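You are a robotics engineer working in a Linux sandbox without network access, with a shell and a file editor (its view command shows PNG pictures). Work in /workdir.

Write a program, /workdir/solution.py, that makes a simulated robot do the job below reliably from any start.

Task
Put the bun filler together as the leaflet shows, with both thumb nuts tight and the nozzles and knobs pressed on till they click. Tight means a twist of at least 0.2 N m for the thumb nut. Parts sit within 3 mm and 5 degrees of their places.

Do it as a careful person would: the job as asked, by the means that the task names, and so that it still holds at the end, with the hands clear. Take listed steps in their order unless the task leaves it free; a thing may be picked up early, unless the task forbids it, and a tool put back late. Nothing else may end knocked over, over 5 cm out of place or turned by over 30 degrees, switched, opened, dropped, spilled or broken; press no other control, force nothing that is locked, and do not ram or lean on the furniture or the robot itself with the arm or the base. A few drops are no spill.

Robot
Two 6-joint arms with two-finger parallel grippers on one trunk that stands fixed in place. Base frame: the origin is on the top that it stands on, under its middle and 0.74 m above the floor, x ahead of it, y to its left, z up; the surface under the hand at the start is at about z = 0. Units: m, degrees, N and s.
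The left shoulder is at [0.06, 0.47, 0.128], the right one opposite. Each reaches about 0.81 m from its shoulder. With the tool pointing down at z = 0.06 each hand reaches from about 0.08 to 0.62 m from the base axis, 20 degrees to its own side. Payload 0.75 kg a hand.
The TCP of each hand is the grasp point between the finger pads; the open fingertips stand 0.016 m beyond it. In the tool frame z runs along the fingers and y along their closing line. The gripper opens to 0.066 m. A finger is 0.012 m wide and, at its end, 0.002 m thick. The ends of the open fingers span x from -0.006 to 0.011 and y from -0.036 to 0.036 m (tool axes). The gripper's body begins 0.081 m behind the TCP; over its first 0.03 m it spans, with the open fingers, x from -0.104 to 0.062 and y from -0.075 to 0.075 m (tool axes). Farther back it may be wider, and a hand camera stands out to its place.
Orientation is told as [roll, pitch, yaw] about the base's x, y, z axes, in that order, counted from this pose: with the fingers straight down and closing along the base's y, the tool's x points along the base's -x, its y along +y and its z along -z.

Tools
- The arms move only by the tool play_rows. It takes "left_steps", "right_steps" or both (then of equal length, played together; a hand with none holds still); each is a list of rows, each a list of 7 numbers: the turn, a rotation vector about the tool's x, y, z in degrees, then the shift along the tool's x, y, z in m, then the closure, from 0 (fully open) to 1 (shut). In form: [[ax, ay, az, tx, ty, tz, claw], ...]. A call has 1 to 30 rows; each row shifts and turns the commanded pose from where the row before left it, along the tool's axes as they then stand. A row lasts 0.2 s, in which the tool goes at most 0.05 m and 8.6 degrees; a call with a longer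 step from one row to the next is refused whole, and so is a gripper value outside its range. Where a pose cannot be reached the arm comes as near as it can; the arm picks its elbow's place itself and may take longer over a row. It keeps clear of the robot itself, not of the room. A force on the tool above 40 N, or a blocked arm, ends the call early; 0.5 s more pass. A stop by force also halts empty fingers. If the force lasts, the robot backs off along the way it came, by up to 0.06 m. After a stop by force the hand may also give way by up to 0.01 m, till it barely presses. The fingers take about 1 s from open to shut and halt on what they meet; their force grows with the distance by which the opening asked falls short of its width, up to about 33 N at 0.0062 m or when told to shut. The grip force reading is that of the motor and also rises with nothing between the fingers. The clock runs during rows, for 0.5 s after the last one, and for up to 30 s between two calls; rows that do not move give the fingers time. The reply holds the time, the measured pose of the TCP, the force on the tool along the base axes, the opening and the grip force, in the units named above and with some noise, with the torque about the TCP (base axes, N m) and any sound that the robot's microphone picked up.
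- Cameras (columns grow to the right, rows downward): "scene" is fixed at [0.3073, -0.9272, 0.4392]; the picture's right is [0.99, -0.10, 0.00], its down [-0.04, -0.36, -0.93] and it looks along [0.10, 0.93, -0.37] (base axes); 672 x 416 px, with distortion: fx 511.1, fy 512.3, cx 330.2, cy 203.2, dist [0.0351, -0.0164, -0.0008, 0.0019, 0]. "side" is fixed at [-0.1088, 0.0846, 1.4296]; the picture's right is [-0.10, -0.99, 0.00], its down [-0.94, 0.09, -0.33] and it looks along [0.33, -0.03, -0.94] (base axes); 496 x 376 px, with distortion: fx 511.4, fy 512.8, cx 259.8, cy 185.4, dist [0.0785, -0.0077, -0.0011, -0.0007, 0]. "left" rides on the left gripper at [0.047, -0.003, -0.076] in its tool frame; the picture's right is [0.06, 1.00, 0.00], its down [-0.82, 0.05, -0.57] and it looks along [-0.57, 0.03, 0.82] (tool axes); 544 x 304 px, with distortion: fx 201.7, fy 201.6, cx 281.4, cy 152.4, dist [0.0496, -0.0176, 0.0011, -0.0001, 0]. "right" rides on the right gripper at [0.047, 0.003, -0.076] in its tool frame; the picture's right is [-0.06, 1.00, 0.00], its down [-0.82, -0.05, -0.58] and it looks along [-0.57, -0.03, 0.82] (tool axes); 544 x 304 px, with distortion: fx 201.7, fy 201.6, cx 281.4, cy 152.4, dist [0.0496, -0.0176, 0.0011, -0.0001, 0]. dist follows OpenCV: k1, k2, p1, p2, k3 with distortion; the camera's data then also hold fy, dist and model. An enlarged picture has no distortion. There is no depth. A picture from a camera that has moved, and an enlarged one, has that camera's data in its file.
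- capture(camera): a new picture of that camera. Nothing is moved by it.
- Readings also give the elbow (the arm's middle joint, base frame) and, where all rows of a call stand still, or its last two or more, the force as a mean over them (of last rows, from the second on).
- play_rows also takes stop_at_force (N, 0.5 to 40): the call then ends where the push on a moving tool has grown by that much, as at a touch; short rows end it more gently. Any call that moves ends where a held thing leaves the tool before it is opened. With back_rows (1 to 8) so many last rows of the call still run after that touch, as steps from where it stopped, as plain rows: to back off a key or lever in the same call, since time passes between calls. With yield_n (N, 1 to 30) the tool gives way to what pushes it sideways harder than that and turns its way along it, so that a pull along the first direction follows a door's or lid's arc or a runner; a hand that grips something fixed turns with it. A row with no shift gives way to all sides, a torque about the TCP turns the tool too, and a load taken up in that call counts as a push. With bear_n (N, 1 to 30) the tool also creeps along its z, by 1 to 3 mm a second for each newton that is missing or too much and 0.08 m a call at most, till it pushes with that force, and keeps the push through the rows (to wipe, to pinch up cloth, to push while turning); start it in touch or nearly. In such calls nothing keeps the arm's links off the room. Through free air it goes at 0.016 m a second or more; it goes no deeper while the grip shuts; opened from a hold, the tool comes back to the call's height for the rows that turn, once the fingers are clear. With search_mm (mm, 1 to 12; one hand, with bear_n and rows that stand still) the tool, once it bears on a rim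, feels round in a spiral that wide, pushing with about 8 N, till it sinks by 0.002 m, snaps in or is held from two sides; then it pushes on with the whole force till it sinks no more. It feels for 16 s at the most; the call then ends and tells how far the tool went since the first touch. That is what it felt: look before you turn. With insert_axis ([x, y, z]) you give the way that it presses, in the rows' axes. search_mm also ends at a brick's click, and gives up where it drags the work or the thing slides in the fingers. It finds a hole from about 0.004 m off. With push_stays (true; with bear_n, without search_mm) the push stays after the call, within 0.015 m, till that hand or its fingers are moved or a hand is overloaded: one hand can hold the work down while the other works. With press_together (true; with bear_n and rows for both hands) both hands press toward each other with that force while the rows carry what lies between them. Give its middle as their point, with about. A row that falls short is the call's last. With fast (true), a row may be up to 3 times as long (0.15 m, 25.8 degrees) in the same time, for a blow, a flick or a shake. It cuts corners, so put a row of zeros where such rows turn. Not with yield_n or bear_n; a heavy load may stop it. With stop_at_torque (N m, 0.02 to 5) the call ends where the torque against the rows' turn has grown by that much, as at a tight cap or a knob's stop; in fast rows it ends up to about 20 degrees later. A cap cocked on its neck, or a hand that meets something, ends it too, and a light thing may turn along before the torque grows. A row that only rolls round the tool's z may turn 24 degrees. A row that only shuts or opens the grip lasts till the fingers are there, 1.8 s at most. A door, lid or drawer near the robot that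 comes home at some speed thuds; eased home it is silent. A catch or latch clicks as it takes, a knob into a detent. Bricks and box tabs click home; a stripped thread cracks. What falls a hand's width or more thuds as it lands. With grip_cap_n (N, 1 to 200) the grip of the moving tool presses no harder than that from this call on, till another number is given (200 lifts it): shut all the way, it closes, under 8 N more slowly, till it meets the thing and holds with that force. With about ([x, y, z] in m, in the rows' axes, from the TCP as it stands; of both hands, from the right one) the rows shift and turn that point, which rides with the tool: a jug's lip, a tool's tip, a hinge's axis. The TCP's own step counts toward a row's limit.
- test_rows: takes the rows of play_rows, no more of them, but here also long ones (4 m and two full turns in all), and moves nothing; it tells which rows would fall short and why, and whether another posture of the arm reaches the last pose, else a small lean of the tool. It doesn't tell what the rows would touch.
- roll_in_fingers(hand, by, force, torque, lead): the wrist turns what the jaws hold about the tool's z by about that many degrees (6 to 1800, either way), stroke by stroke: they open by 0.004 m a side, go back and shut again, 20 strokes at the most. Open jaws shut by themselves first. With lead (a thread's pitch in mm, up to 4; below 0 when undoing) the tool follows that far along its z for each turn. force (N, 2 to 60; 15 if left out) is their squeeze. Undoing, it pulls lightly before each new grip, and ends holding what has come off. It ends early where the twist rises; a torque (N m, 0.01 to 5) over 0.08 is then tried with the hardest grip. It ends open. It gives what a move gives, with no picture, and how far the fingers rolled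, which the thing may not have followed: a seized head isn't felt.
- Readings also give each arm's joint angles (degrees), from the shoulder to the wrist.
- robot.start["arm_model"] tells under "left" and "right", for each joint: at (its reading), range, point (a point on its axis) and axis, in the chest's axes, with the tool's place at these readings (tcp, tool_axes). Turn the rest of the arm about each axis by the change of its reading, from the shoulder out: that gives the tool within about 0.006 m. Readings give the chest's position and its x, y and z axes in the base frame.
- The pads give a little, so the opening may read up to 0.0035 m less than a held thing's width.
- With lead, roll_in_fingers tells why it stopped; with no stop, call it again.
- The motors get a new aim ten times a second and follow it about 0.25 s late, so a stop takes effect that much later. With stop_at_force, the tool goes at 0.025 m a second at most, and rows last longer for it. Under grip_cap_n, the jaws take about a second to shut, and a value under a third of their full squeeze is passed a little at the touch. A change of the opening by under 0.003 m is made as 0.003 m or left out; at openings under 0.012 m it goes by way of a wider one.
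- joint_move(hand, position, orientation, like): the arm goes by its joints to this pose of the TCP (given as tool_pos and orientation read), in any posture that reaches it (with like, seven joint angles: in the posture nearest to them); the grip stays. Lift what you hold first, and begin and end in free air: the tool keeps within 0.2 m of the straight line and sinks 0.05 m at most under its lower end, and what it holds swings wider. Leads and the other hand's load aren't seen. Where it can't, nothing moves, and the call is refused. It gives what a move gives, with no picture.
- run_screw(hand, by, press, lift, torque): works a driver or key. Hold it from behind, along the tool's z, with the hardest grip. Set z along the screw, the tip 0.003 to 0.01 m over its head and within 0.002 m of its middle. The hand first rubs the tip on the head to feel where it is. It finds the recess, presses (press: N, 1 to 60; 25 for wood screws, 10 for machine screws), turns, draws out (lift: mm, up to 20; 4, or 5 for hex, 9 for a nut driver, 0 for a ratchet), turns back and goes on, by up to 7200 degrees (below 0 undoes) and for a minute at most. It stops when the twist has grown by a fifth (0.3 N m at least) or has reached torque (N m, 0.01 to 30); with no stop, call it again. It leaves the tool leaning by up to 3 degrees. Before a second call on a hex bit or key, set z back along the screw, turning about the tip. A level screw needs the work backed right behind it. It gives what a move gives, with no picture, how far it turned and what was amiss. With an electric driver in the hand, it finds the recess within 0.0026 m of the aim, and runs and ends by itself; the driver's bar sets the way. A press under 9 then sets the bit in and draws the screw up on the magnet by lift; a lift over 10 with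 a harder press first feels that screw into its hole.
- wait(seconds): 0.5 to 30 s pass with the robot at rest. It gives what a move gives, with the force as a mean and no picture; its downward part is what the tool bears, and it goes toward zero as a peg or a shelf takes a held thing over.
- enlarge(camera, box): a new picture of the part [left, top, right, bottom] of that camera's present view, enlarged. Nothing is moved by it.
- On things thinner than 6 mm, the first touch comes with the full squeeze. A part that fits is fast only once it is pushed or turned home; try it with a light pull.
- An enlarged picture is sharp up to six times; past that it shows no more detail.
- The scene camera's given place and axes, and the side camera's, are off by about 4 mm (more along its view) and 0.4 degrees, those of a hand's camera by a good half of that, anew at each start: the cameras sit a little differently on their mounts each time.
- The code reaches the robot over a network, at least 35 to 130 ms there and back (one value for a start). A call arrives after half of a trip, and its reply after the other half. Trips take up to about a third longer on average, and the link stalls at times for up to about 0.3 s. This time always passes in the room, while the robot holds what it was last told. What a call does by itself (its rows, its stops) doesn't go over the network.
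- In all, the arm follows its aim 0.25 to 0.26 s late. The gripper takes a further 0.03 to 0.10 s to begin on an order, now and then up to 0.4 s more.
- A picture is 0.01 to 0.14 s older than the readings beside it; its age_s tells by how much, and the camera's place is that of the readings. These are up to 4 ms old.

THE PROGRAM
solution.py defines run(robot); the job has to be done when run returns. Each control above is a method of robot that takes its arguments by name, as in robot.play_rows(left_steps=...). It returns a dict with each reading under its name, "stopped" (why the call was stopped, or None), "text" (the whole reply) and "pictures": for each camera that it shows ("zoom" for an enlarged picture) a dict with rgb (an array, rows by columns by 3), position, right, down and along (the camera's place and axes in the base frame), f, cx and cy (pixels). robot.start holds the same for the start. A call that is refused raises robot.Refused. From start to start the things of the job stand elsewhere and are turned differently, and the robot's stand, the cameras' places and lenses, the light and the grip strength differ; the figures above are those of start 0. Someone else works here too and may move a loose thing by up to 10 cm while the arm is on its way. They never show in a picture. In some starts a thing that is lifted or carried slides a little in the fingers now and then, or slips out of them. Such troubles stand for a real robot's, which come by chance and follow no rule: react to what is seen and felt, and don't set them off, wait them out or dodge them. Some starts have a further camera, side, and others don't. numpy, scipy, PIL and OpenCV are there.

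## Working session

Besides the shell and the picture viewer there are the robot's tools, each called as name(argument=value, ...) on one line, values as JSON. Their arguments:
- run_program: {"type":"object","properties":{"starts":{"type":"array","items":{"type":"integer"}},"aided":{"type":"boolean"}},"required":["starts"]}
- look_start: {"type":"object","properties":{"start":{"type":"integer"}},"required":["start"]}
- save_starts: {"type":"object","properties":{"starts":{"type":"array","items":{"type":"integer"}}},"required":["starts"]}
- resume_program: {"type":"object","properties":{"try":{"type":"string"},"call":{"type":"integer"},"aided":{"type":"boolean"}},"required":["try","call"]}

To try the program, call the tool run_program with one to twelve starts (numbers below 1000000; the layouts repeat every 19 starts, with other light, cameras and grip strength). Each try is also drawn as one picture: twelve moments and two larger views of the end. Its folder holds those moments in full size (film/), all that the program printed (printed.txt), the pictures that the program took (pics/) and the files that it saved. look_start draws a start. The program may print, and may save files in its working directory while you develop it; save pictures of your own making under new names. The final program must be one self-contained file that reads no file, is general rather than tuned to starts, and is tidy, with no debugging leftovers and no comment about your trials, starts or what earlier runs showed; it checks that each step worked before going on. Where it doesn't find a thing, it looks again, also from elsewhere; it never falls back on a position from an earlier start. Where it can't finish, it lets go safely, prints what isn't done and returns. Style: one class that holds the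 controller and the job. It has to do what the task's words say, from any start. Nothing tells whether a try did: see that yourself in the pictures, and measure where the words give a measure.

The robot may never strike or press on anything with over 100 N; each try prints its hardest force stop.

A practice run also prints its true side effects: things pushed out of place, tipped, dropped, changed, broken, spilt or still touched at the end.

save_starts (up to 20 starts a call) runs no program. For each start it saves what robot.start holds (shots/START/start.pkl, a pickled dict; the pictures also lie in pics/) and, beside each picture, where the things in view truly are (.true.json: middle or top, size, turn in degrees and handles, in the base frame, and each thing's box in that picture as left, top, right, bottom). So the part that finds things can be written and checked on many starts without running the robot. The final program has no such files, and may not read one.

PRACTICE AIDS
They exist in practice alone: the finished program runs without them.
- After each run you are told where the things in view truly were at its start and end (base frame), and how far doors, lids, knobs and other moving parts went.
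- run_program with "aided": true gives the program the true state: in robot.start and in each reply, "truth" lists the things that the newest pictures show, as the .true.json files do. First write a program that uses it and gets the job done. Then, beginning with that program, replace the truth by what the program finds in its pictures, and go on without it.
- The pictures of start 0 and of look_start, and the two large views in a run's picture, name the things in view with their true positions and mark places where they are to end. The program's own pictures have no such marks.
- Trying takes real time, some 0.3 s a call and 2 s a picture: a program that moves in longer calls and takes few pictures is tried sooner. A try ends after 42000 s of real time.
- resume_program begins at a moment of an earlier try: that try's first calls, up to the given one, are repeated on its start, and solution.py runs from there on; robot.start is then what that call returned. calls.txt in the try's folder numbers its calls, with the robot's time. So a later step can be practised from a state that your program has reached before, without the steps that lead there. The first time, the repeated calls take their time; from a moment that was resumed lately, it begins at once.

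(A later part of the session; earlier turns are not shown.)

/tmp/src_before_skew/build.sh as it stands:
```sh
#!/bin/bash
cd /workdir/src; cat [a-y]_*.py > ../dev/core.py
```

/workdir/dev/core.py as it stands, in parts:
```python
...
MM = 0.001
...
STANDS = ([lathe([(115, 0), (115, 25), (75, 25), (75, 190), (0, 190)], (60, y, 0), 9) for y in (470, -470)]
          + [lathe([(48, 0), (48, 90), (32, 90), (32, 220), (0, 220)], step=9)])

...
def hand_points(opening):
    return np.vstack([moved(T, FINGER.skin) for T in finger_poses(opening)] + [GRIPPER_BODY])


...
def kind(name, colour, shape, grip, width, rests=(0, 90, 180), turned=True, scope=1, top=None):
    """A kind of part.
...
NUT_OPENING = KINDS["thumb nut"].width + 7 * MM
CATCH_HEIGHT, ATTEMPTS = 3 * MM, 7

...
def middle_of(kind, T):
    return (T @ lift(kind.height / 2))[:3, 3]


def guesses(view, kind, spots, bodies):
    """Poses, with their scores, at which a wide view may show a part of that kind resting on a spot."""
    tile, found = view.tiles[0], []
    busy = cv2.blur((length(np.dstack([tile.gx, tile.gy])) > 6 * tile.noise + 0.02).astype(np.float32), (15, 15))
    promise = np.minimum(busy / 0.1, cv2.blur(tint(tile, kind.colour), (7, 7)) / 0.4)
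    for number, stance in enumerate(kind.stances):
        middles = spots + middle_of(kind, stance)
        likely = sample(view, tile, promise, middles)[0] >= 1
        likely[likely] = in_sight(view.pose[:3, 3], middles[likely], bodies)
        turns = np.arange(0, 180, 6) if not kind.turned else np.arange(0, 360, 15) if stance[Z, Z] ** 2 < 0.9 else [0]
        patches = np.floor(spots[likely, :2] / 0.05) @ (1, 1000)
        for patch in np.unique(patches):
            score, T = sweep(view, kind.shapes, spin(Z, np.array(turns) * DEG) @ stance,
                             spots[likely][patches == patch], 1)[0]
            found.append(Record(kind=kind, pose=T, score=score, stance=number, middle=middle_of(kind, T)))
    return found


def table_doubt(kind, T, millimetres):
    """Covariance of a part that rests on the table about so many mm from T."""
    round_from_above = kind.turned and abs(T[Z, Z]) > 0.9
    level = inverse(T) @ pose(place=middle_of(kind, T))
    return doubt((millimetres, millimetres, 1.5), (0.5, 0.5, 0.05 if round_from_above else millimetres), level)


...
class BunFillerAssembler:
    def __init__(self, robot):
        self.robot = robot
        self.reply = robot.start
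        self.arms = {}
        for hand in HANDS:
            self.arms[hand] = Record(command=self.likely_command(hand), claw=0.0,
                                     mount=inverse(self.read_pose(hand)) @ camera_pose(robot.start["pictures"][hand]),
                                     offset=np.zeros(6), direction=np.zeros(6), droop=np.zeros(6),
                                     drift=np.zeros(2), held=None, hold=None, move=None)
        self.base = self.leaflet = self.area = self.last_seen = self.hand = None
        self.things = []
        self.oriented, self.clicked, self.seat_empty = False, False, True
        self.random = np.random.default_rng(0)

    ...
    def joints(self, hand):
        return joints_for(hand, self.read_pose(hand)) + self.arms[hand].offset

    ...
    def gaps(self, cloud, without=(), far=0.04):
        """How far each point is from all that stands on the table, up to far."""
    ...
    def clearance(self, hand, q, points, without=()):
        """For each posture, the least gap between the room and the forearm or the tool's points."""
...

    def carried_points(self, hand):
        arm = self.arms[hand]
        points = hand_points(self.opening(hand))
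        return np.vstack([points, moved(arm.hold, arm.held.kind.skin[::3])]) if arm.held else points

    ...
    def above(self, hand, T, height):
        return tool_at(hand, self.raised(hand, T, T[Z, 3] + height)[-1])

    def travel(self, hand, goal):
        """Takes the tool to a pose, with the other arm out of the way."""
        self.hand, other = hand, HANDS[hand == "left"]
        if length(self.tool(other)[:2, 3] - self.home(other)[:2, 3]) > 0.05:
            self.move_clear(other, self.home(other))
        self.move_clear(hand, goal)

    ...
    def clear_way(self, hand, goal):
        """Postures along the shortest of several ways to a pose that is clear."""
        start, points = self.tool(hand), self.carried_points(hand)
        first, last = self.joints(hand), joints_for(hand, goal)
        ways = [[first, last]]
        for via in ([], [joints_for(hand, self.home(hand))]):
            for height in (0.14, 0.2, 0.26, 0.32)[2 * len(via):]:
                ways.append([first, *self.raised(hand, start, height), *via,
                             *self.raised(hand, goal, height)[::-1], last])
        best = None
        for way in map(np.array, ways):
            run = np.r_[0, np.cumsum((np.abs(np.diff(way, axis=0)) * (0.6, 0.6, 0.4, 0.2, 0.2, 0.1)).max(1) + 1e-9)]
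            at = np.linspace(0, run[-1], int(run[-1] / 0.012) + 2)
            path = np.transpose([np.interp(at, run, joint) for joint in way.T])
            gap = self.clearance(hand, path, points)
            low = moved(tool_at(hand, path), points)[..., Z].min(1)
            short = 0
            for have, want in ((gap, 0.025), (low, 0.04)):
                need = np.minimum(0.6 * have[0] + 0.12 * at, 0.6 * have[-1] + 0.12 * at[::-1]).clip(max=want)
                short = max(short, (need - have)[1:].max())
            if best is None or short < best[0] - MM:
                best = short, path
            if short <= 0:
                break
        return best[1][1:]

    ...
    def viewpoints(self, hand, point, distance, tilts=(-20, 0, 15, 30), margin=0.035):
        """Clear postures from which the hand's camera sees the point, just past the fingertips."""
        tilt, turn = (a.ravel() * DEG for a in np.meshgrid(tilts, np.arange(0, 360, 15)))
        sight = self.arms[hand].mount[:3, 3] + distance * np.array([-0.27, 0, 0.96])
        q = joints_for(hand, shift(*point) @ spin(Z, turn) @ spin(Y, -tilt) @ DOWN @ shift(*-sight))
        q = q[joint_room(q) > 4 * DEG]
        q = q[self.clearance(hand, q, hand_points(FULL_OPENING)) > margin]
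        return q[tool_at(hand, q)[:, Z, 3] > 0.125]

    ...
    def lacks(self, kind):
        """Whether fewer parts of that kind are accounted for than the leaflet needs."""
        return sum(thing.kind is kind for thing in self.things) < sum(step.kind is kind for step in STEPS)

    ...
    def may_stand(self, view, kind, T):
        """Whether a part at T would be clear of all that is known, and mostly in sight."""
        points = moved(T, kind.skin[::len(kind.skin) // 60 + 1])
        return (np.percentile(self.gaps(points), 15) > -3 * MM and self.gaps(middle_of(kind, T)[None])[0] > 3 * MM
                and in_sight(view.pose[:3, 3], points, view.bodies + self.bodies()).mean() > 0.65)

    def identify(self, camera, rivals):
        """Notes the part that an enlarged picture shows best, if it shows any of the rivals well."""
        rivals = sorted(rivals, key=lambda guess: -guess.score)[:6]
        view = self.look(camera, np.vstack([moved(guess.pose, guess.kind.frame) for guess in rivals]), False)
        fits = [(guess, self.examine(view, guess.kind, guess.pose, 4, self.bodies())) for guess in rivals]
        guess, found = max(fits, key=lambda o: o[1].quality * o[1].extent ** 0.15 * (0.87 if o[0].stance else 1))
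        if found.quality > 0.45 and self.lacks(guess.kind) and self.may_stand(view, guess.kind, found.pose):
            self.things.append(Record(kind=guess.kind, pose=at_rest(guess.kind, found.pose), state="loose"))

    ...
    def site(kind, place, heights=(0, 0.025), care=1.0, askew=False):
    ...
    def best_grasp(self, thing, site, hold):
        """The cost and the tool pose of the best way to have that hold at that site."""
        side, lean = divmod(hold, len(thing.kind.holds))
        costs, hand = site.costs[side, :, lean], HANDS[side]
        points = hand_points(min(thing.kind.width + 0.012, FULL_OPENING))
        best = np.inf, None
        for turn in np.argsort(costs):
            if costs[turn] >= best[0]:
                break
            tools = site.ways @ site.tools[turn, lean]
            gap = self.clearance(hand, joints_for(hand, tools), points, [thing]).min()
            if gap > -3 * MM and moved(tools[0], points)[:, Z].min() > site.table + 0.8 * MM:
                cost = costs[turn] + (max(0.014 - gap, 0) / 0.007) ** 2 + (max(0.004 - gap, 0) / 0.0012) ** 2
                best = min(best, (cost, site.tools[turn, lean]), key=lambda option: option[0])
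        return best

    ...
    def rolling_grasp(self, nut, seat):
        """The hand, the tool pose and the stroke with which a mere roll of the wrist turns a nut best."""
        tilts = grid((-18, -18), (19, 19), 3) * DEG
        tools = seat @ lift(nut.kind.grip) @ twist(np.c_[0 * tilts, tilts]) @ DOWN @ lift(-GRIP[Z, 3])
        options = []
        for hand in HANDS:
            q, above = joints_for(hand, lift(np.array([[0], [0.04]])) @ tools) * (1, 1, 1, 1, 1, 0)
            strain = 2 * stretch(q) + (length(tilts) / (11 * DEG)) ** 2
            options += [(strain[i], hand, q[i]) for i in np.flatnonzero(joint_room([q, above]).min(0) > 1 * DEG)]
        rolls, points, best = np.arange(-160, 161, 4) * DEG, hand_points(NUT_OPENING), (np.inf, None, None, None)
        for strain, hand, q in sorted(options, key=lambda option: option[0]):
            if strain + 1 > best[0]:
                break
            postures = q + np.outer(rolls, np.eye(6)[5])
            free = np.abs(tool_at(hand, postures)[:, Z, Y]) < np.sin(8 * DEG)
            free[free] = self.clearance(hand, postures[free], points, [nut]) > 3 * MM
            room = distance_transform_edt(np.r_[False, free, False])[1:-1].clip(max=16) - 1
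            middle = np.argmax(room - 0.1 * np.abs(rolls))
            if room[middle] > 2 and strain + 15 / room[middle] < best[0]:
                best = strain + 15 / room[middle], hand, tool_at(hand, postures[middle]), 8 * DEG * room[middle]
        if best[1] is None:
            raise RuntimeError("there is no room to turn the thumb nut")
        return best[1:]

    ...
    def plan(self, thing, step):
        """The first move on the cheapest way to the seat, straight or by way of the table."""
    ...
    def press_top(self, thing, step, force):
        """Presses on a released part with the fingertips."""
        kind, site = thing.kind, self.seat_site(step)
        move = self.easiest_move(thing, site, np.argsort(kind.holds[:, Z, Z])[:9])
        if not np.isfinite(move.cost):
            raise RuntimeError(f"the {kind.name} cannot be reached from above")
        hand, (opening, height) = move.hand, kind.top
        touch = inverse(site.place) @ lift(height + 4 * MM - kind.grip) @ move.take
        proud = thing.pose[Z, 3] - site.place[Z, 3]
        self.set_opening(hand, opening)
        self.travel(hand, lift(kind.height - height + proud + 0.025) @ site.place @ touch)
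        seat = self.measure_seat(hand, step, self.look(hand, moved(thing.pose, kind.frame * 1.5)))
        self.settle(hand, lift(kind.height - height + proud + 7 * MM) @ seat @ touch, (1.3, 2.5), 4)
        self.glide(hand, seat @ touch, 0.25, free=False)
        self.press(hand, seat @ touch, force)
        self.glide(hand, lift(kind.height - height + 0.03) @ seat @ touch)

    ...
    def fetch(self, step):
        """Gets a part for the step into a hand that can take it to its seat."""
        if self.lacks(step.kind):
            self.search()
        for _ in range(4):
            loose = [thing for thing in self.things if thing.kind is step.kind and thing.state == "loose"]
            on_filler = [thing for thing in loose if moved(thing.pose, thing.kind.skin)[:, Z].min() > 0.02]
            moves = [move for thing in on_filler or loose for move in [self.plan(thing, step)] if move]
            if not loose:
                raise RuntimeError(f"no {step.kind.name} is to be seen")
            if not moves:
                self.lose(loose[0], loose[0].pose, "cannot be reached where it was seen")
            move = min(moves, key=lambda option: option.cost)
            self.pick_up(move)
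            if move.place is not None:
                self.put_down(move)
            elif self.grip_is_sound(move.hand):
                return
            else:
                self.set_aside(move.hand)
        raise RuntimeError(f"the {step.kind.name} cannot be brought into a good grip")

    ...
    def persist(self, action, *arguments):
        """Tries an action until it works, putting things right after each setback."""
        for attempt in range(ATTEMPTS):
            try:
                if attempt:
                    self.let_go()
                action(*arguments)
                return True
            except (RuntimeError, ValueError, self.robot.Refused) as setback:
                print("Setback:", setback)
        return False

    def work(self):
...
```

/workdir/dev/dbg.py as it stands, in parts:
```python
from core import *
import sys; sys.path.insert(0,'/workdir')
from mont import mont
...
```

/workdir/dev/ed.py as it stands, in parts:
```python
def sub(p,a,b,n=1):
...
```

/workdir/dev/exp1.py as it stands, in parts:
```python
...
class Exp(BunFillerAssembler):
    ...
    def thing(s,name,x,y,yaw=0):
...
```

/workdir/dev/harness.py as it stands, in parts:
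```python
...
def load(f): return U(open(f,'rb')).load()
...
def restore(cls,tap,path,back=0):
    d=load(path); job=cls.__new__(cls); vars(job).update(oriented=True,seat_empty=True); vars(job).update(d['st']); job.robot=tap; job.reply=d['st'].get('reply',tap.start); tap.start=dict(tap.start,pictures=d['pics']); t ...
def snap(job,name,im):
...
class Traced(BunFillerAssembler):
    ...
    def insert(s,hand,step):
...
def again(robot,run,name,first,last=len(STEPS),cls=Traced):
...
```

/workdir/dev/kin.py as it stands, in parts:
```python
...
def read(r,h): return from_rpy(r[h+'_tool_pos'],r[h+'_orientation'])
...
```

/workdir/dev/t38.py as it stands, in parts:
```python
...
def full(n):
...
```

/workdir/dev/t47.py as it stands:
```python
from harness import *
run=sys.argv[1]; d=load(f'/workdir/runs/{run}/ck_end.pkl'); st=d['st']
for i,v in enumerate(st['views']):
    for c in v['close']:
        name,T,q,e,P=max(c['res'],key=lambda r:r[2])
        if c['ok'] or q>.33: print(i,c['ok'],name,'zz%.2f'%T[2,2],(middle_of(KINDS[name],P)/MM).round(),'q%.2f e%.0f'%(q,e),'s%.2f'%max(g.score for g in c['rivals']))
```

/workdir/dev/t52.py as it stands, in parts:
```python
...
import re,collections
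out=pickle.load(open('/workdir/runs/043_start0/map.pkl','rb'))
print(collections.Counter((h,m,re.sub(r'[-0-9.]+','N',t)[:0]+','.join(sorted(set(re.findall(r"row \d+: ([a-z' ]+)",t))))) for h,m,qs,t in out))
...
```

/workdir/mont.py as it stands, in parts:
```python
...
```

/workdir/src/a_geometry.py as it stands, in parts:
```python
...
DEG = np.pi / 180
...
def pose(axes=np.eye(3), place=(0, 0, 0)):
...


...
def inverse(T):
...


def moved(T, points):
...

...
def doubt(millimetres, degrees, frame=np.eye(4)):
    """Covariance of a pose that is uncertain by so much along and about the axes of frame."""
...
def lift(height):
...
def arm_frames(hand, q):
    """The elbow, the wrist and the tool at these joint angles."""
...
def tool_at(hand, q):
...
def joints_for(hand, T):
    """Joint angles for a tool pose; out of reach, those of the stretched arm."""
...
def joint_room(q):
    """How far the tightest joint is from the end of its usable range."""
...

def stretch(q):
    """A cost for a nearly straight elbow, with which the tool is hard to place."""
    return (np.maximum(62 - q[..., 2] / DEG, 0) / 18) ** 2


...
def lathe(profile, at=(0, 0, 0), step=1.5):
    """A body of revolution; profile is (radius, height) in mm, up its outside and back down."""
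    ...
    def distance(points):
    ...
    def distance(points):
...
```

```bash
cd /workdir; ./tx 042 32 1139 1143 right; grep -A22 '^--- 1143 ' runs/042_start32/texts.txt | grep -E "reach|right_(tool|ori|joint|elbow)"; cat > dev/t53.py <<'E'
from harness import *
out=pickle.load(open('/workdir/runs/043_start0/map.pkl','rb'))
s=BunFillerAssembler.__new__(BunFillerAssembler); vars(s).update(things=[],base=None,leaflet=None,area=None)
pts=hand_points(.033)
def parts(h,q):
    e,w,t=arm_frames(h,q[None]); c=moved(t,pts)[0]; sh=np.linspace(0,.6,5)[:,None]; f=w[0,:3,3]*(1-sh)+e[0,:3,3]*sh
    g=s.gaps(c,far=.1); i=g.argmin()
    return g[i]/MM,(pts[i]/MM).round(),(c[i]/MM).round(),(s.gaps(f,far=.15).min()-.04)/MM,(w[0,:3,3]/MM).round()
rows=[]
for h,m,qs,t in out:
    if m=='other': continue
    p=parts(h,qs[-1]); rows.append((min(p[0],p[3]),'BLOCK' if 'short' in t else 'free ',h[0],m,*p,t[t.find('short by'):][:16] if 'short' in t else ''))
for r in sorted(rows,key=lambda r:r[0]):
    if r[1]=='BLOCK' or r[0]<8: print('%5.0f'%r[0],r[1],r[2],r[3],'hand %.0f'%r[4],r[5],r[6],'fore %.0f'%r[7],r[8],r[9])
E
python dev/t53.py
```

```text
--- 1140 right: 5 [0.1077,-0.1668,0.0456] [0.4,4.4,1.5] [-0.2,0.05,-0.07] 0.0196 0.0 [92.1,22.9,0.0,103.9,-17.2,88.7,-18.6]
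--- 1142 right: 4 [0.1074,-0.1657,0.0378] [0.5,1.6,3.2] [-0.18,0.04,-0.05] 0.0196 0.1 [92.2,23.9,0.0,104.1,-17.2,87.4,-18.1] !right hand out of reach, approached as far as the arm can: row 2 (row 
--- 1143 right: 4 [0.1074,-0.1659,0.0376] [0.6,1.3,3.7] [-0.18,0.04,-0.08] 0.0196 0.0 [92.2,23.9,0.0,104.1,-17.2,87.4,-18.1] !right hand out of reach, approached as far as the arm can: row 1 (row 
right_tool_pos: [0.1074, -0.1659, 0.0376]
right_orientation: [-3.0, 38.6, 115.5]
right_joint angles: [92.2, 23.9, 0.0, 104.1, -17.2, 87.4, -18.1]
right_elbow: [0.0529, -0.2937, 0.378]
right hand out of reach, approached as far as the arm can: row 1 (row 1: the arm would meet the robot's body; short by 0.007 m and 0.0 degrees)
  -52 BLOCK l mast hand -5 [  32.   32. -138.] [  2. -39.  85.] fore -52 [-27. -67. 150.] short by 0.059 m
  -40 free  l mast hand 2 [  32.   32. -215.] [ 34.  -5. 158.] fore -40 [ 28. -51. 172.] 
  -37 free  r mast hand 35 [  32.  -32. -215.] [  6.  67. 191.] fore -37 [ 20. 112. 195.] 
  -30 BLOCK l mast hand 16 [ 63. -10. -68.] [ 14. -63.  89.] fore -30 [   9. -114.  227.] short by 0.004 m
  -26 free  r mast hand 6 [-93. -23. -89.] [44. -1. 96.] fore -26 [ 37.  88. 212.] 
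  -21 free  r mast hand 35 [  32.  -32. -215.] [ 23.  63. 208.] fore -21 [ 46. 105. 203.] 
  -19 free  l mast hand 33 [  32.   32. -215.] [ 39. -51. 193.] fore -19 [ 51. -96. 207.] 
  -15 free  r mast hand 4 [  20.  -75. -100.] [ 22.  29. 119.] fore -15 [ 53. 106. 213.] 
  -15 free  l mast hand -15 [  8. -16.  16.] [ 29. -16.  63.] fore 87 [158.  -1. 236.] 
  -14 BLOCK r mast hand -14 [ 15. -25.  -5.] [  7. -33.  49.] fore 79 [ -40. -145.  203.] short by 0.05 m 
  -13 BLOCK l mast hand -13 [-10. -27. -12.] [34. -9. 54.] fore 101 [159.  67. 175.] short by 0.04 m 
  -13 BLOCK r mast hand 29 [-106.   23. -112.] [-52.  56.  96.] fore -13 [-62.  83. 233.] short by 0.083 m
  -13 free  r mast hand 34 [ -20.   75. -100.] [ 51.  41. 143.] fore -13 [ 43. 116. 244.] 
  -12 BLOCK r own hand -12 [ 3. 22.  5.] [ 138. -412.   12.] fore 55 [ 189. -334.  195.] short by 0.012 m
  -11 free  r mast hand 33 [  32.   32. -215.] [ 49.  44. 203.] fore -11 [ 59.  90. 208.] 
  -11 BLOCK r mast hand 37 [  32.  -32. -215.] [ -1.  59. 244.] fore -11 [-14. 105. 248.] short by 0.022 m
  -10 free  l mast hand 5 [-106.  -23. -112.] [ 10. -35. 135.] fore -10 [  58. -121.  234.] 
  -10 free  r mast hand 18 [  32.  -32. -177.] [ 35.  35. 140.] fore -10 [ 60.  57. 178.] 
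  -10 BLOCK r mast hand -10 [ 8. 22.  5.] [ 16. -33.  80.] fore 84 [137. -70. 242.] short by 0.02 m 
  -10 free  r mast hand -10 [  20.   75. -100.] [25. 28. 79.] fore 1 [ 35. -64. 166.] 
   -9 BLOCK r mast hand -9 [-18. -75. -75.] [-19. -33.  77.] fore 52 [ -63. -107.  196.] short by 0.021 m
   -6 free  r mast hand 17 [ 18. -75. -75.] [ 26.  42. 107.] fore -6 [ 59. 114. 230.] 
   -6 free  l mast hand 16 [  27.   32. -167.] [ 46. -15. 137.] fore -6 [ 67. -40. 179.] 
   -4 free  r mast hand -4 [-18.  75. -75.] [ 25. -37.  84.] fore 30 [ 99. -23. 209.] 
   -3 free  r mast hand -3 [-106.  -23. -112.] [44. -6. 64.] fore 6 [ 73. -28. 199.] 
   -3 BLOCK l mast hand -3 [-23.  40. -50.] [21. 40. 79.] fore 78 [109. 103. 193.] short by 0.032 m
   -1 BLOCK r mast hand -1 [-23.  40. -50.] [44. 14. 83.] fore 80 [159.  18. 190.] short by 0.036 m
   -1 free  r mast hand -1 [-93. -23. -89.] [ 26. -39.  82.] fore 4 [ 71. -28. 221.] 
   -1 free  l mast hand -1 [ 63. -10. -68.] [  8.  30. 144.] fore 52 [ 94.  68. 256.] 
   -1 BLOCK r mast hand 2 [-106.  -23. -112.] [ 19. -46.  35.] fore -1 [  1. -71. 171.] short by 0.027 m
   -0 BLOCK l mast hand -0 [-15. -35. -34.] [48. -2. 79.] fore 65 [137.   2. 224.] short by 0.019 m
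   -0 free  r mast hand -0 [ -20.  -75. -100.] [ 13. -29. 176.] fore 54 [  29. -103.  276.] 
    0 free  r mast hand 3 [-70. -23. -98.] [ 44. -23.  93.] fore 0 [ 69. -21. 216.] 
    0 free  r mast hand 0 [  20.   75. -100.] [ 23. -23. 127.] fore 15 [-21. -83. 229.] 
    0 BLOCK l mast hand 0 [-10. -27. -12.] [31. 37. 84.] fore 103 [-24. 174. 204.] short by 0.008 m
    1 BLOCK l mast hand 1 [ -81.  -23. -116.] [-18. -28. 208.] fore 6 [  39. -110.  274.] short by 0.025 m
    1 BLOCK r mast hand 1 [ 8. 16. 16.] [ 30. -39.  38.] fore 77 [ 103. -108.  230.] short by 0.012 m
    1 free  r mast hand 1 [ 18.  75. -75.] [49.  5. 87.] fore 43 [119.  33. 213.] 
    2 free  l mast hand 2 [ 22.  32. -27.] [ 44. -25.  90.] fore 67 [136. -15. 242.] 
    3 BLOCK l mast hand 3 [ 15. -25.  -5.] [31. 40. 37.] fore 110 [187.  44. 156.] short by 0.028 m
    3 free  r mast hand 3 [-18. -75. -75.] [44. 26. 78.] fore 77 [154.  15. 173.] 
    4 BLOCK r mast hand 4 [-15. -35. -34.] [ 32. -41.  82.] fore 79 [139. -58. 213.] short by 0.017 m
    4 free  l mast hand 7 [  32.   32. -215.] [ 29.  26. 200.] fore 4 [ 75.  12. 200.] 
    4 free  r mast hand 4 [  8. -16.  16.] [ 26. -46.   9.] fore 110 [ 116. -142.  180.] 
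    5 BLOCK l own hand 5 [ 9. 23. -0.] [ 73. 351.  23.] fore 62 [159. 300. 197.] short by 0.027 m
    5 free  r mast hand 16 [ 18. -75. -75.] [ 44.  39. 101.] fore 5 [ 79. 117. 220.] 
    6 free  r mast hand 6 [  8. -16.  16.] [ 33.  18. 120.] fore 80 [163.  98. 273.] 
    6 free  r mast hand 30 [ 63. -10. -95.] [ 12.  61. 157.] fore 6 [ 13. 104. 271.] 
    6 free  r mast hand 7 [ 63.  10. -68.] [53. 12. 90.] fore 6 [ 72.  51. 230.] 
    7 BLOCK l own hand 7 [-18. -75. -75.] [ 92. 395. 150.] fore 76 [169. 307. 239.] short by 0.012 m
    7 free  r mast hand 7 [  20.   75. -100.] [ 23. -31. 175.] fore 56 [  17. -111.  272.] 
    7 free  l mast hand 7 [-10. -27. -12.] [ -2.  39. 159.] fore 110 [-73. 158. 289.] 
    7 free  l mast hand 7 [ 18. -75. -75.] [ 39.  -3. 137.] fore 49 [ 99.  52. 259.] 
    8 free  l mast hand 8 [ 63. -10. -68.] [ 38. -11. 110.] fore 61 [136. -22. 218.] 
    8 free  r mast hand 8 [ -20.   75. -100.] [ 44. -34.  69.] fore 64 [136. -10. 152.] 
    8 BLOCK l mast hand 8 [ 29.  40. -48.] [-4. 54. 95.] fore 84 [-92. 126. 207.] short by 0.022 m
   12 BLOCK r own hand 12 [ 18. -75. -75.] [ 138. -432.  118.] fore 65 [ 250. -428.  214.] short by 0.02 m 
   13 BLOCK r own hand 13 [-93. -23. -89.] [  70. -383.  186.] fore 89 [  -7. -276.  249.] short by 0.016 m
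   13 BLOCK l own hand 13 [ 18.  75. -75.] [135. 424.  84.] fore 39 [166. 338. 199.] short by 0.019 m
   14 BLOCK l own hand 14 [-18.  75. -75.] [123. 406. 165.] fore 87 [203. 381. 285.] short by 0.004 m
   15 BLOCK r own hand 15 [  20.  -75. -100.] [  68. -381.  134.] fore 52 [  92. -306.  233.] short by 0.004 m
   15 BLOCK l own hand 15 [ 18.  75. -75.] [129. 412.  92.] fore 52 [208. 365. 206.] short by 0.005 m
   25 BLOCK l own hand 25 [  20.   75. -100.] [142. 414. 130.] fore 49 [159. 341. 232.] short by 0.007 m
   39 BLOCK r own hand 39 [ 15. -25.  -5.] [  72. -357.   95.] fore 105 [ 197. -258.  210.] short by 0.011 m
```

```bash
cd /workdir; cat > dev/t54.py <<'E'
from t38 import *
for n in range(19):
    s=full(n); o=[]
    for t in s.things:
        p=moved(t.pose,t.kind.skin); o.append((min(sh.distance(p).min() for sh in STANDS[:2])/MM,STANDS[2].distance(p).min()/MM))
    print(n,len(o),np.min(o,0).round())
E
python dev/t54.py; python mont.py /tmp/m.png 3 0.9 shots/0/pics/*scene.png shots/13/pics/*scene.png shots/2/pics/*scene.png shots/0/pics/*side.png shots/13/pics/*side.png shots/5/pics/*side.png 2>&1 | tail -1; ls shots/13/pics shots/5/pics
```

```text
0 15 [62. 57.]
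1 15 [ 7. 22.]
2 15 [ -9. 142.]
3 15 [ 49. 143.]
4 15 [72. 85.]
5 15 [85. 96.]
6 15 [72. 86.]
7 15 [92. 93.]
8 15 [ 50. 131.]
9 15 [ 84. 111.]
10 15 [ 65. 188.]
11 15 [57. 53.]
12 15 [21. 31.]
13 15 [ 76. 164.]
14 15 [49. 35.]
15 15 [69. 96.]
16 15 [ 79. 126.]
17 15 [ 71. 102.]
18 15 [60. 44.]
shots/13/pics:
000_left.json
000_left.png
000_left.true.json
000_right.json
000_right.png
000_right.true.json
000_scene.json
000_scene.png
000_scene.true.json
000_side.json
000_side.png
000_side.true.json

shots/5/pics:
000_left.json
000_left.png
000_left.true.json
000_right.json
000_right.png
000_right.true.json
000_scene.json
000_scene.png
000_scene.true.json
000_side.json
000_side.png
000_side.true.json
```

View /tmp/m.png

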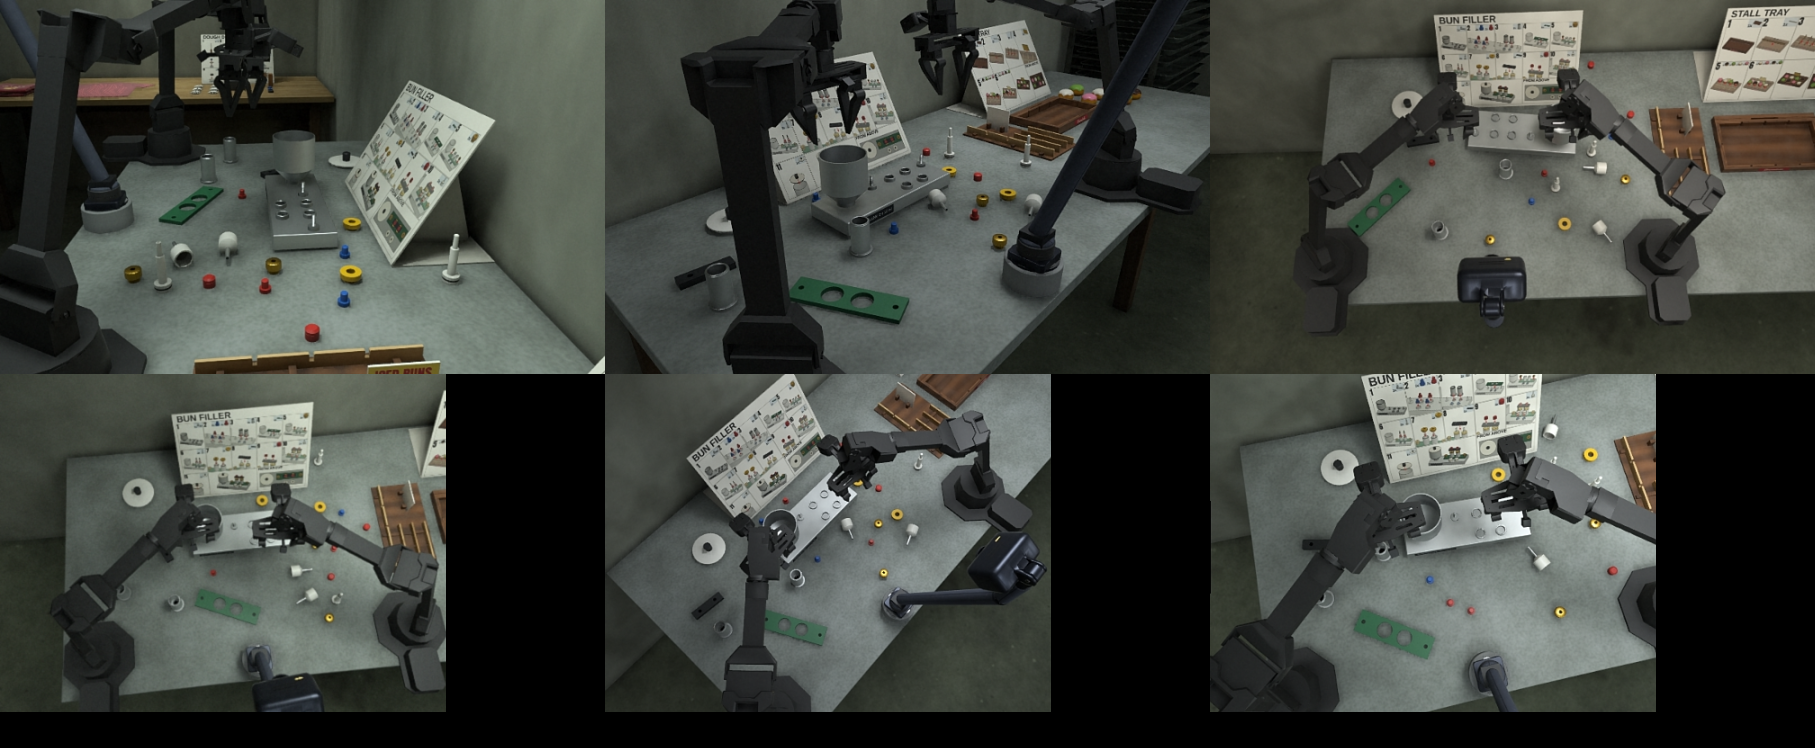

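```bash
cd /workdir; for r in 042_start40 042_start32 039_start16 038_start16 037_start2 034_start12 030_start1; do echo == $r; python dev/t47.py $r 2>&1 | awk '{printf "%s | ", $0} END{print ""}' | tr -s ' ' | sed 's/\[ /[/g; s/\.\]/]/g; s/\. / /g; s/True/T/g; s/False/F/g' | cut -c1-2200; done
```

```text
== 042_start40
0 T barrel zz1.00 [136 163 32] q0.56 e262 s0.77 | 0 T inlet valve zz1.00 [358 197 10] q0.66 e138 s0.72 | 0 T barrel zz1.00 [322 -29 34] q0.54 e264 s0.51 | 1 T thumb nut zz1.00 [113 17 11] q0.75 e222 s0.85 | 1 T inlet valve zz1.00 [319 -149 11] q0.82 e149 s0.86 | 1 T rod guide zz1.00 [156 -201 7] q0.74 e147 s0.81 | 1 T outlet valve zz1.00 [229 -107 10] q0.67 e108 s0.83 | 1 T piston zz1.00 [270 -180 45] q0.75 e167 s0.67 | 1 F inlet valve zz1.00 [359 193 11] q0.84 e104 s0.63 | 2 T rod guide zz1.00 [560 -313 8] q0.82 e142 s0.85 | 2 T thumb nut zz1.00 [292 -387 11] q0.61 e206 s0.85 | 2 T outlet valve zz1.00 [441 -360 11] q0.74 e147 s0.80 | 2 T nozzle zz0.00 [330 -295 17] q0.71 e244 s0.66 | 2 T piston zz1.00 [385 -291 45] q0.71 e208 s0.64 | 2 T knob zz1.00 [699 -314 10] q0.80 e109 s0.63 | 2 F rod guide zz0.00 [162 -201 19] q0.39 e123 s0.75 | 3 T lid zz1.00 [553 279 17] q0.73 e180 s0.88 | 4 T nozzle zz0.00 [126 -311 17] q0.68 e156 s0.70 | 4 F inlet valve zz1.00 [318 -147 11] q0.68 e96 s0.64 | 5 T knob zz1.00 [513 -427 10] q0.83 e138 s0.86 | 6 T push bar zz1.00 [434 226 6] q0.86 e160 s0.72 | 6 T clamp plate zz1.00 [219 347 4] q0.60 e398 s0.59 | 7 T outlet valve zz1.00 [267 -70 10] q0.78 e137 s0.76 | 8 T thumb nut zz1.00 [290 -396 12] q0.66 e206 s0.87 | 
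== 042_start32
0 T rod guide zz1.00 [193 -236 7] q0.80 e149 s0.85 | 0 T thumb nut zz1.00 [219 -168 12] q0.63 e223 s0.80 | 0 T thumb nut zz1.00 [98 -49 11] q0.66 e218 s0.78 | 0 T clamp plate zz1.00 [197 261 4] q0.76 e329 s0.72 | 0 T barrel zz1.00 [287 146 34] q0.55 e263 s0.71 | 0 T inlet valve zz1.00 [195 -105 11] q0.87 e137 s0.75 | 0 T outlet valve zz1.00 [288 52 11] q0.66 e140 s0.80 | 0 T knob zz1.00 [505 -310 10] q0.80 e138 s0.60 | 0 T nozzle zz0.00 [276 -87 18] q0.67 e228 s0.57 | 0 T nozzle zz0.00 [114 -203 18] q0.61 e194 s0.52 | 1 T lid zz1.00 [570 255 20] q0.61 e194 s0.86 | 1 T outlet valve zz1.00 [515 72 12] q0.68 e116 s0.73 | 2 T rod guide zz1.00 [372 -238 9] q0.79 e142 s0.84 | 2 T knob zz1.00 [302 -266 10] q0.85 e137 s0.83 | 2 T piston zz1.00 [444 -330 45] q0.61 e209 s0.63 | 2 T piston zz1.00 [254 -421 46] q0.70 e106 s0.60 | 3 T push bar zz1.00 [433 386 6] q0.80 e168 s0.58 | 4 T inlet valve zz1.00 [503 -25 10] q0.81 e136 s0.78 | 5 T barrel zz-0.07 [343 97 56] q0.46 e246 s0.55 | 6 T barrel zz1.00 [284 144 33] q0.52 e261 s0.63 | 8 F barrel zz1.00 [342 402 33] q0.44 e264 s0.52 | 10 T barrel zz1.00 [342 402 34] q0.45 e153 s0.66 | 11 F nozzle zz0.00 [244 -117 19] q0.33 e201 s0.55 | 11 F nozzle zz-0.35 [243 -116 14] q0.57 e200 s0.49 | 11 F nozzle zz0.00 [403 -22 53] q0.43 e228 s0.43 | 12 F nozzle zz-0.35 [243 -115 14] q0.59 e200 s0.55 | 13 T barrel zz-0.07 [122 -38 19] q0.68 e260 s0.62 | 14 T clamp plate zz1.00 [193 248 4] q0.60 e431 s0.69 | 15 T nozzle zz-0.35 [244 -112 12] q0.65 e245 s0.66 | 
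== 039_start16
Traceback (most recent call last): | File "/workdir/dev/t47.py", line 2, in <module> | run=sys.argv[1]; d=load(f'/workdir/runs/{run}/ck_end.pkl'); st=d['st'] | ~~~~^^^^^^^^^^^^^^^^^^^^^^^^^^^^^^^^^^^ | File "/workdir/dev/harness.py", line 25, in load | def load(f): return U(open(f,'rb')).load() | ~~~~^^^^^^^^ | FileNotFoundError: [Errno 2] No such file or directory: '/workdir/runs/039_start16/ck_end.pkl' | 
== 038_start16
Traceback (most recent call last): | File "/workdir/dev/t47.py", line 2, in <module> | run=sys.argv[1]; d=load(f'/workdir/runs/{run}/ck_end.pkl'); st=d['st'] | ~~~~^^^^^^^^^^^^^^^^^^^^^^^^^^^^^^^^^^^ | File "/workdir/dev/harness.py", line 25, in load | def load(f): return U(open(f,'rb')).load() | ~~~~^^^^^^^^ | FileNotFoundError: [Errno 2] No such file or directory: '/workdir/runs/038_start16/ck_end.pkl' | 
== 037_start2
0 T thumb nut zz1.00 [111 18 9] q0.53 e182 s0.78 | 0 T inlet valve zz1.00 [318 -148 10] q0.75 e137 s0.77 | 0 T nozzle zz0.00 [126 -313 16] q0.66 e207 s0.68 | 0 T outlet valve zz1.00 [228 -106 10] q0.74 e136 s0.73 | 0 T barrel zz1.00 [136 161 33] q0.45 e166 s0.67 | 0 T barrel zz1.00 [322 -30 31] q0.59 e264 s0.67 | 1 T lid zz1.00 [553 279 17] q0.80 e190 s0.87 | 1 T inlet valve zz1.00 [356 198 10] q0.62 e149 s0.77 | 1 T push bar zz1.00 [431 228 6] q0.81 e172 s0.48 | 2 T rod guide zz1.00 [558 -316 7] q0.77 e154 s0.84 | 2 T thumb nut zz1.00 [290 -389 12] q0.67 e148 s0.84 | 2 T rod guide zz1.00 [155 -199 7] q0.76 e146 s0.74 | 2 T outlet valve zz1.00 [438 -363 11] q0.80 e137 s0.74 | 2 T piston zz1.00 [383 -294 43] q0.64 e210 s0.65 | 2 T nozzle zz0.00 [327 -299 17] q0.54 e174 s0.56 | 4 T knob zz1.00 [698 -313 9] q0.84 e136 s0.83 | 4 T knob zz1.00 [512 -426 9] q0.81 e137 s0.82 | 4 T piston zz1.00 [268 -174 44] q0.73 e184 s0.46 | 39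 F clamp plate zz1.00 [258 309 4] q0.39 e394 s0.43 | 66 T clamp plate zz1.00 [258 309 4] q0.53 e333 s0.46 | 67 F clamp plate zz1.00 [258 309 4] q0.39 e425 s0.44 | 102 F clamp plate zz1.00 [256 310 3] q0.44 e410 s0.48 | 119 T clamp plate zz1.00 [258 309 4] q0.53 e341 s0.44 | 
== 034_start12
0 T rod guide zz1.00 [79 -90 6] q0.69 e147 s0.90 | 0 T rod guide zz1.00 [486 -252 7] q0.69 e130 s0.84 | 0 T knob zz1.00 [308 -128 8] q0.77 e138 s0.82 | 0 T outlet valve zz1.00 [256 -146 11] q0.64 e84 s0.76 | 0 T outlet valve zz1.00 [260 45 9] q0.69 e137 s0.78 | 0 F clamp plate zz1.00 [120 304 1] q0.42 e264 s0.43 | 0 T nozzle zz0.00 [165 15 18] q0.46 e230 s0.42 | 1 T inlet valve zz1.00 [278 167 12] q0.79 e137 s0.73 | 1 T barrel zz1.00 [408 254 36] q0.51 e264 s0.66 | 1 T clamp plate zz1.00 [173 303 6] q0.58 e374 s0.61 | 2 T knob zz1.00 [305 -275 9] q0.87 e137 s0.83 | 2 T thumb nut zz1.00 [275 -211 10] q0.50 e206 s0.78 | 2 T nozzle zz0.00 [396 -249 16] q0.53 e209 s0.65 | 2 F nozzle zz0.00 [495 -346 17] q0.63 e230 s0.65 | 2 T push bar zz1.00 [129 6 5] q0.77 e114 s0.64 | 2 T piston zz1.00 [244 -376 44] q0.71 e208 s0.63 | 2 T piston zz1.00 [574 -359 42] q0.65 e207 s0.58 | 3 T lid zz1.00 [512 316 20] q0.88 e166 s0.89 | 3 T barrel zz1.00 [396 400 33] q0.59 e270 s0.82 | 4 T thumb nut zz1.00 [406 -456 10] q0.58 e206 s0.83 | 5 T inlet valve zz1.00 [200 202 10] q0.80 e137 s0.74 | 
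== 030_start1
0 T thumb nut zz1.00 [188 -1 10] q0.62 e213 s0.82 | 0 T knob zz1.00 [241 8 8] q0.80 e137 s0.85 | 0 T inlet valve zz1.00 [83 18 9] q0.67 e136 s0.79 | 0 T outlet valve zz1.00 [238 -158 11] q0.86 e103 s0.81 | 0 T outlet valve zz1.00 [465 -120 11] q0.72 e106 s0.74 | 0 T nozzle zz0.00 [169 -217 17] q0.54 e232 s0.59 | 1 T lid zz1.00 [595 318 22] q0.71 e208 s0.87 | 1 T push bar zz1.00 [402 283 9] q0.84 e163 s0.80 | 1 T barrel zz1.00 [318 318 35] q0.52 e267 s0.75 | 1 T clamp plate zz1.00 [216 349 6] q0.64 e388 s0.67 | 1 T barrel zz1.00 [475 398 36] q0.54 e264 s0.66 | 2 T thumb nut zz1.00 [347 -308 11] q0.65 e200 s0.77 | 2 T inlet valve zz1.00 [338 -218 10] q0.65 e138 s0.82 | 2 T piston zz1.00 [453 -285 43] q0.63 e209 s0.68 | 2 T nozzle zz0.00 [562 -295 16] q0.57 e244 s0.61 | 3 T rod guide zz1.00 [102 -146 5] q0.80 e147 s0.86 | 3 T rod guide zz1.00 [63 -77 6] q0.80 e142 s0.83 | 4 T knob zz1.00 [366 -384 10] q0.92 e102 s0.89 | 5 T piston zz1.00 [452 30 44] q0.47 e195 s0.57 | 7 T barrel zz1.00 [305 251 33] q0.60 e271 s0.80 | 
```

```bash
cd /workdir; PYTHONPATH=dev:$PYTHONPATH python - <<'E'
from ed import *
sub('a','''def stretch(q):''','''def joint_travel(change):
    """About how far, in metres, a change of the joint angles moves the arm."""
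    return (np.abs(change) * (0.6, 0.6, 0.4, 0.2, 0.2, 0.1)).max(-1)


def stretch(q):''')
sub('a','''          + [lathe([(48, 0), (48, 90), (32, 90), (32, 220), (0, 220)], step=9)])''',
'''          + [lathe([(48, 0), (48, 160), (60, 160), (60, 240), (75, 240), (75, 330), (0, 330)], step=9)])''') if 0 else None
s=open('/workdir/src/b_parts.py').read()
print('STANDS' in s, 'STANDS' in open('/workdir/src/a_geometry.py').read())
sub('b','''lathe([(48, 0), (48, 90), (32, 90), (32, 220), (0, 220)], step=9)''','''lathe([(48, 0), (48, 160), (60, 160), (60, 240), (75, 240), (75, 330), (0, 330)], step=9)''')
sub('b','CATCH_HEIGHT, ATTEMPTS = 3 * MM, 7','CATCH_HEIGHT, ATTEMPTS = 3 * MM, 10')
sub('d','''np.cumsum((np.abs(np.diff(way, axis=0)) * (0.6, 0.6, 0.4, 0.2, 0.2, 0.1)).max(1) + 1e-9)]''','''np.cumsum(joint_travel(np.diff(way, axis=0)) + 1e-9)]''')
sub('d','''        self.things = []
''','''        self.things, self.mishaps = [], []
''')
sub('d','''    def carried_points(self, hand):''','''    def misgiving(self, hand, q):
        """For each posture, a cost for being like one in which the present task has gone wrong."""
        return sum((5 * np.exp(-(joint_travel(q - other) / 0.07) ** 2) for side, other in self.mishaps if side == hand),
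                   np.zeros(q.shape[:-1]))

    def carried_points(self, hand):''')
sub('e','''        q = q[joint_room(q) > 4 * DEG]
''','''        q = q[(joint_room(q) > 4 * DEG) & (self.misgiving(hand, q) < 3)]
''')
sub('g','''            gap = self.clearance(hand, joints_for(hand, tools), points, [thing]).min()
''','''            q = joints_for(hand, tools)
            gap = self.clearance(hand, q, points, [thing]).min()
''')
sub('g','''                best = min(best, (cost, site.tools[turn, lean]), key=lambda option: option[0])''',
'''                cost += self.misgiving(hand, q).max()
                best = min(best, (cost, site.tools[turn, lean]), key=lambda option: option[0])''')
sub('g','''            if room[middle] > 2 and strain + 15 / room[middle] < best[0]:
                best = strain + 15 / room[middle], hand, tool_at(hand, postures[middle]), 8 * DEG * room[middle]
''','''            cost = strain + 15 / max(room[middle], 1) + self.misgiving(hand, postures[middle])
            if room[middle] > 2 and cost < best[0]:
                best = cost, hand, tool_at(hand, postures[middle]), 8 * DEG * room[middle]
''')
sub('h','''        for attempt in range(ATTEMPTS):
''','''        self.mishaps = []
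        for attempt in range(ATTEMPTS):
''')
sub('h','''                print("Setback:", setback)
''','''                print("Setback:", setback)
                self.mishaps += [(self.hand, self.joints(self.hand))] if self.hand else []
''')
sub('h','np.argsort(kind.holds[:, Z, Z])[:9])','np.argsort(kind.holds[:, Z, Z])[:17])')
sub('h','''        self.travel(hand, lift(kind.height - height + proud + 0.025) @ site.place @ touch)''','''        self.travel(hand, self.above(hand, site.place @ touch, kind.height - height + proud + 0.025))''')
sub('f','''        if found.quality > 0.45 and self.lacks(guess.kind) and self.may_stand(view, guess.kind, found.pose):''',
'''        unlikely = guess.stance > 0 or on_filler(guess.kind, found.pose)
        needed = 0.51 if unlikely else 0.41 if guess.kind.colour == "grey" else 0.46
        if found.quality > needed and self.lacks(guess.kind) and self.may_stand(view, guess.kind, found.pose):''')
sub('c','''def guesses(view, kind, spots, bodies):''','''def on_filler(kind, T):
    return moved(T, kind.skin)[:, Z].min() > 0.02


def guesses(view, kind, spots, bodies):''')
sub('c','''    """Covariance of a part that rests on the table about so many mm from T."""
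''','''    """Covariance of a part that rests about so many mm from T; on the filler it may lean."""
''')
sub('c','''    level = inverse(T) @ pose(place=middle_of(kind, T))
    return doubt((millimetres, millimetres, 1.5), (0.5, 0.5, 0.05 if round_from_above else millimetres), level)''',
'''    level, lean = inverse(T) @ pose(place=middle_of(kind, T)), 3 if on_filler(kind, T) else 0.5
    return doubt((millimetres, millimetres, 1.5), (lean, lean, 0.05 if round_from_above else millimetres), level)''')
sub('h','''            on_filler = [thing for thing in loose if moved(thing.pose, thing.kind.skin)[:, Z].min() > 0.02]
            moves = [move for thing in on_filler or loose for move in [self.plan(thing, step)] if move]''',
'''            in_the_way = [thing for thing in loose if on_filler(thing.kind, thing.pose)]
            moves = [move for thing in in_the_way or loose for move in [self.plan(thing, step)] if move]''')
sub('/workdir/dev/harness.py','vars(job).update(oriented=True,seat_empty=True)','vars(job).update(oriented=True,seat_empty=True,mishaps=[])')
E
bash src/build.sh; grep -n "def world" -A14 dev/t32.py; awk 'length>120{print FILENAME": "FNR}' dev/core.py
```

```text
True False
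3:def world(n,upto):
4-    s=BunFillerAssembler.__new__(BunFillerAssembler); s.area=None; s.leaflet=None
5-    for f in glob.glob(f'/workdir/shots/{n}/pics/*.true.json'):
6-        for t in json.load(open(f))['things']:
7-            if t['name']=='filler base': th=t
8-    s.base=shift(th['centre'][0]+.004,th['centre'][1],0)@spin(Z,th['yaw']*DEG); s.leaflet=pickle.load(open('/workdir/dev/leaflets.pkl','rb'))[n]
9-    s.things=[Record(kind=st.kind,pose=st.seat,state='seated') for st in STEPS[:upto]]; return s
10-if __name__=='__main__':
11-  for n in range(19):
12-    out=[]
13-    for i in map(int,sys.argv[1:]):
14-        s=world(n,i); step=STEPS[i]; site=s.seat_site(step); th=Record(kind=step.kind); o=[]
15-        for h in np.flatnonzero(np.isfinite(site.costs.min(1).ravel())):
16-            c,T=s.best_grasp(th,site,h)
17-            if T is not None: o.append((c,h,T))
```

```bash
cd /workdir; sed -i 's/s.area=None; s.leaflet=None/s.area=None; s.leaflet=None; s.mishaps=[]/' dev/t32.py; nproc; (python dev/t45.py 0 1 2 3 4 5 6 7 8 9 > /tmp/t45a.txt 2>&1 &) ; (python dev/t45.py 10 11 12 13 14 15 16 17 18 > /tmp/t45b.txt 2>&1 &); cat > solution.py <<'E'
import sys; sys.path.insert(0,'/workdir/dev')
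from harness import *
def run(robot): again(robot,'042_start40','16',17)
E
```

```text
2
```

resume_program(try="042_start40", call=1066, aided=true)

```text
start 40: the program ran to its end; ended at 1605 s after 110 calls; force stops 0; side effects: none; picture: runs/044_start40/film.png
truly, at the start (base frame, m): filler base middle [0.444, -0.091, 0.076], turned 84.0 degrees; inlet valve middle [0.361, 0.19, 0.011], turned -115.0 degrees; outlet valve middle [0.227, -0.109, 0.011], turned -44.0 degrees; pump barrel middle [0.322, -0.034, 0.035], turned 90.0 degrees; piston middle [0.378, -0.299, 0.044], turned -159.0 degrees; rod guide middle [0.153, -0.201, 0.008], turned 134.0 degrees; inlet valve middle [0.316, -0.152, 0.011], turned -35.0 degrees; outlet valve middle [0.433, -0.369, 0.011], turned -27.0 degrees; pump barrel middle [0.14, 0.161, 0.035], turned 97.0 degrees; piston middle [0.267, -0.182, 0.044], turned 15.0 degrees; rod guide middle [0.552, -0.323, 0.008], turned 123.0 degrees; clamp plate middle [0.225, 0.343, 0.005], turned -46.0 degrees; push bar middle [0.436, 0.22, 0.007], turned 98.0 degrees; hopper lid middle [0.558, 0.269, 0.018], turned -29.0 degrees; thumb nut middle [0.285, -0.393, 0.011], turned -58.0 degrees; nozzle middle [0.122, -0.311, 0.018], turned -147.0 degrees
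truly, at the end (base frame, m): filler base middle [0.445, -0.091, 0.076], turned 83.0 degrees; inlet valve middle [0.437, -0.003, 0.048], turned -121.0 degrees; outlet valve middle [0.487, -0.063, 0.047], turned -62.0 degrees; pump barrel middle [0.431, -0.057, 0.071], turned 84.0 degrees; piston middle [0.431, -0.057, 0.108], turned -137.0 degrees; rod guide middle [0.437, -0.004, 0.108], turned 114.0 degrees; inlet valve middle [0.432, -0.056, 0.047], turned -100.0 degrees; outlet valve middle [0.493, -0.01, 0.048], turned -4.0 degrees; pump barrel middle [0.438, -0.004, 0.071], turned 121.0 degrees; piston middle [0.438, -0.004, 0.108], turned 32.0 degrees; rod guide middle [0.431, -0.058, 0.108], turned 160.0 degrees; clamp plate middle [0.434, -0.031, 0.048], turned -96.0 degrees; push bar middle [0.434, -0.031, 0.135], turned 82.0 degrees; hopper lid middle [0.427, -0.202, 0.161], turned -124.0 degrees; thumb nut middle [0.425, -0.114, 0.063], turned -169.0 degrees; nozzle middle [0.493, -0.01, 0.07], turned 69.0 degrees
Setback: the nozzle is not between the fingers
```

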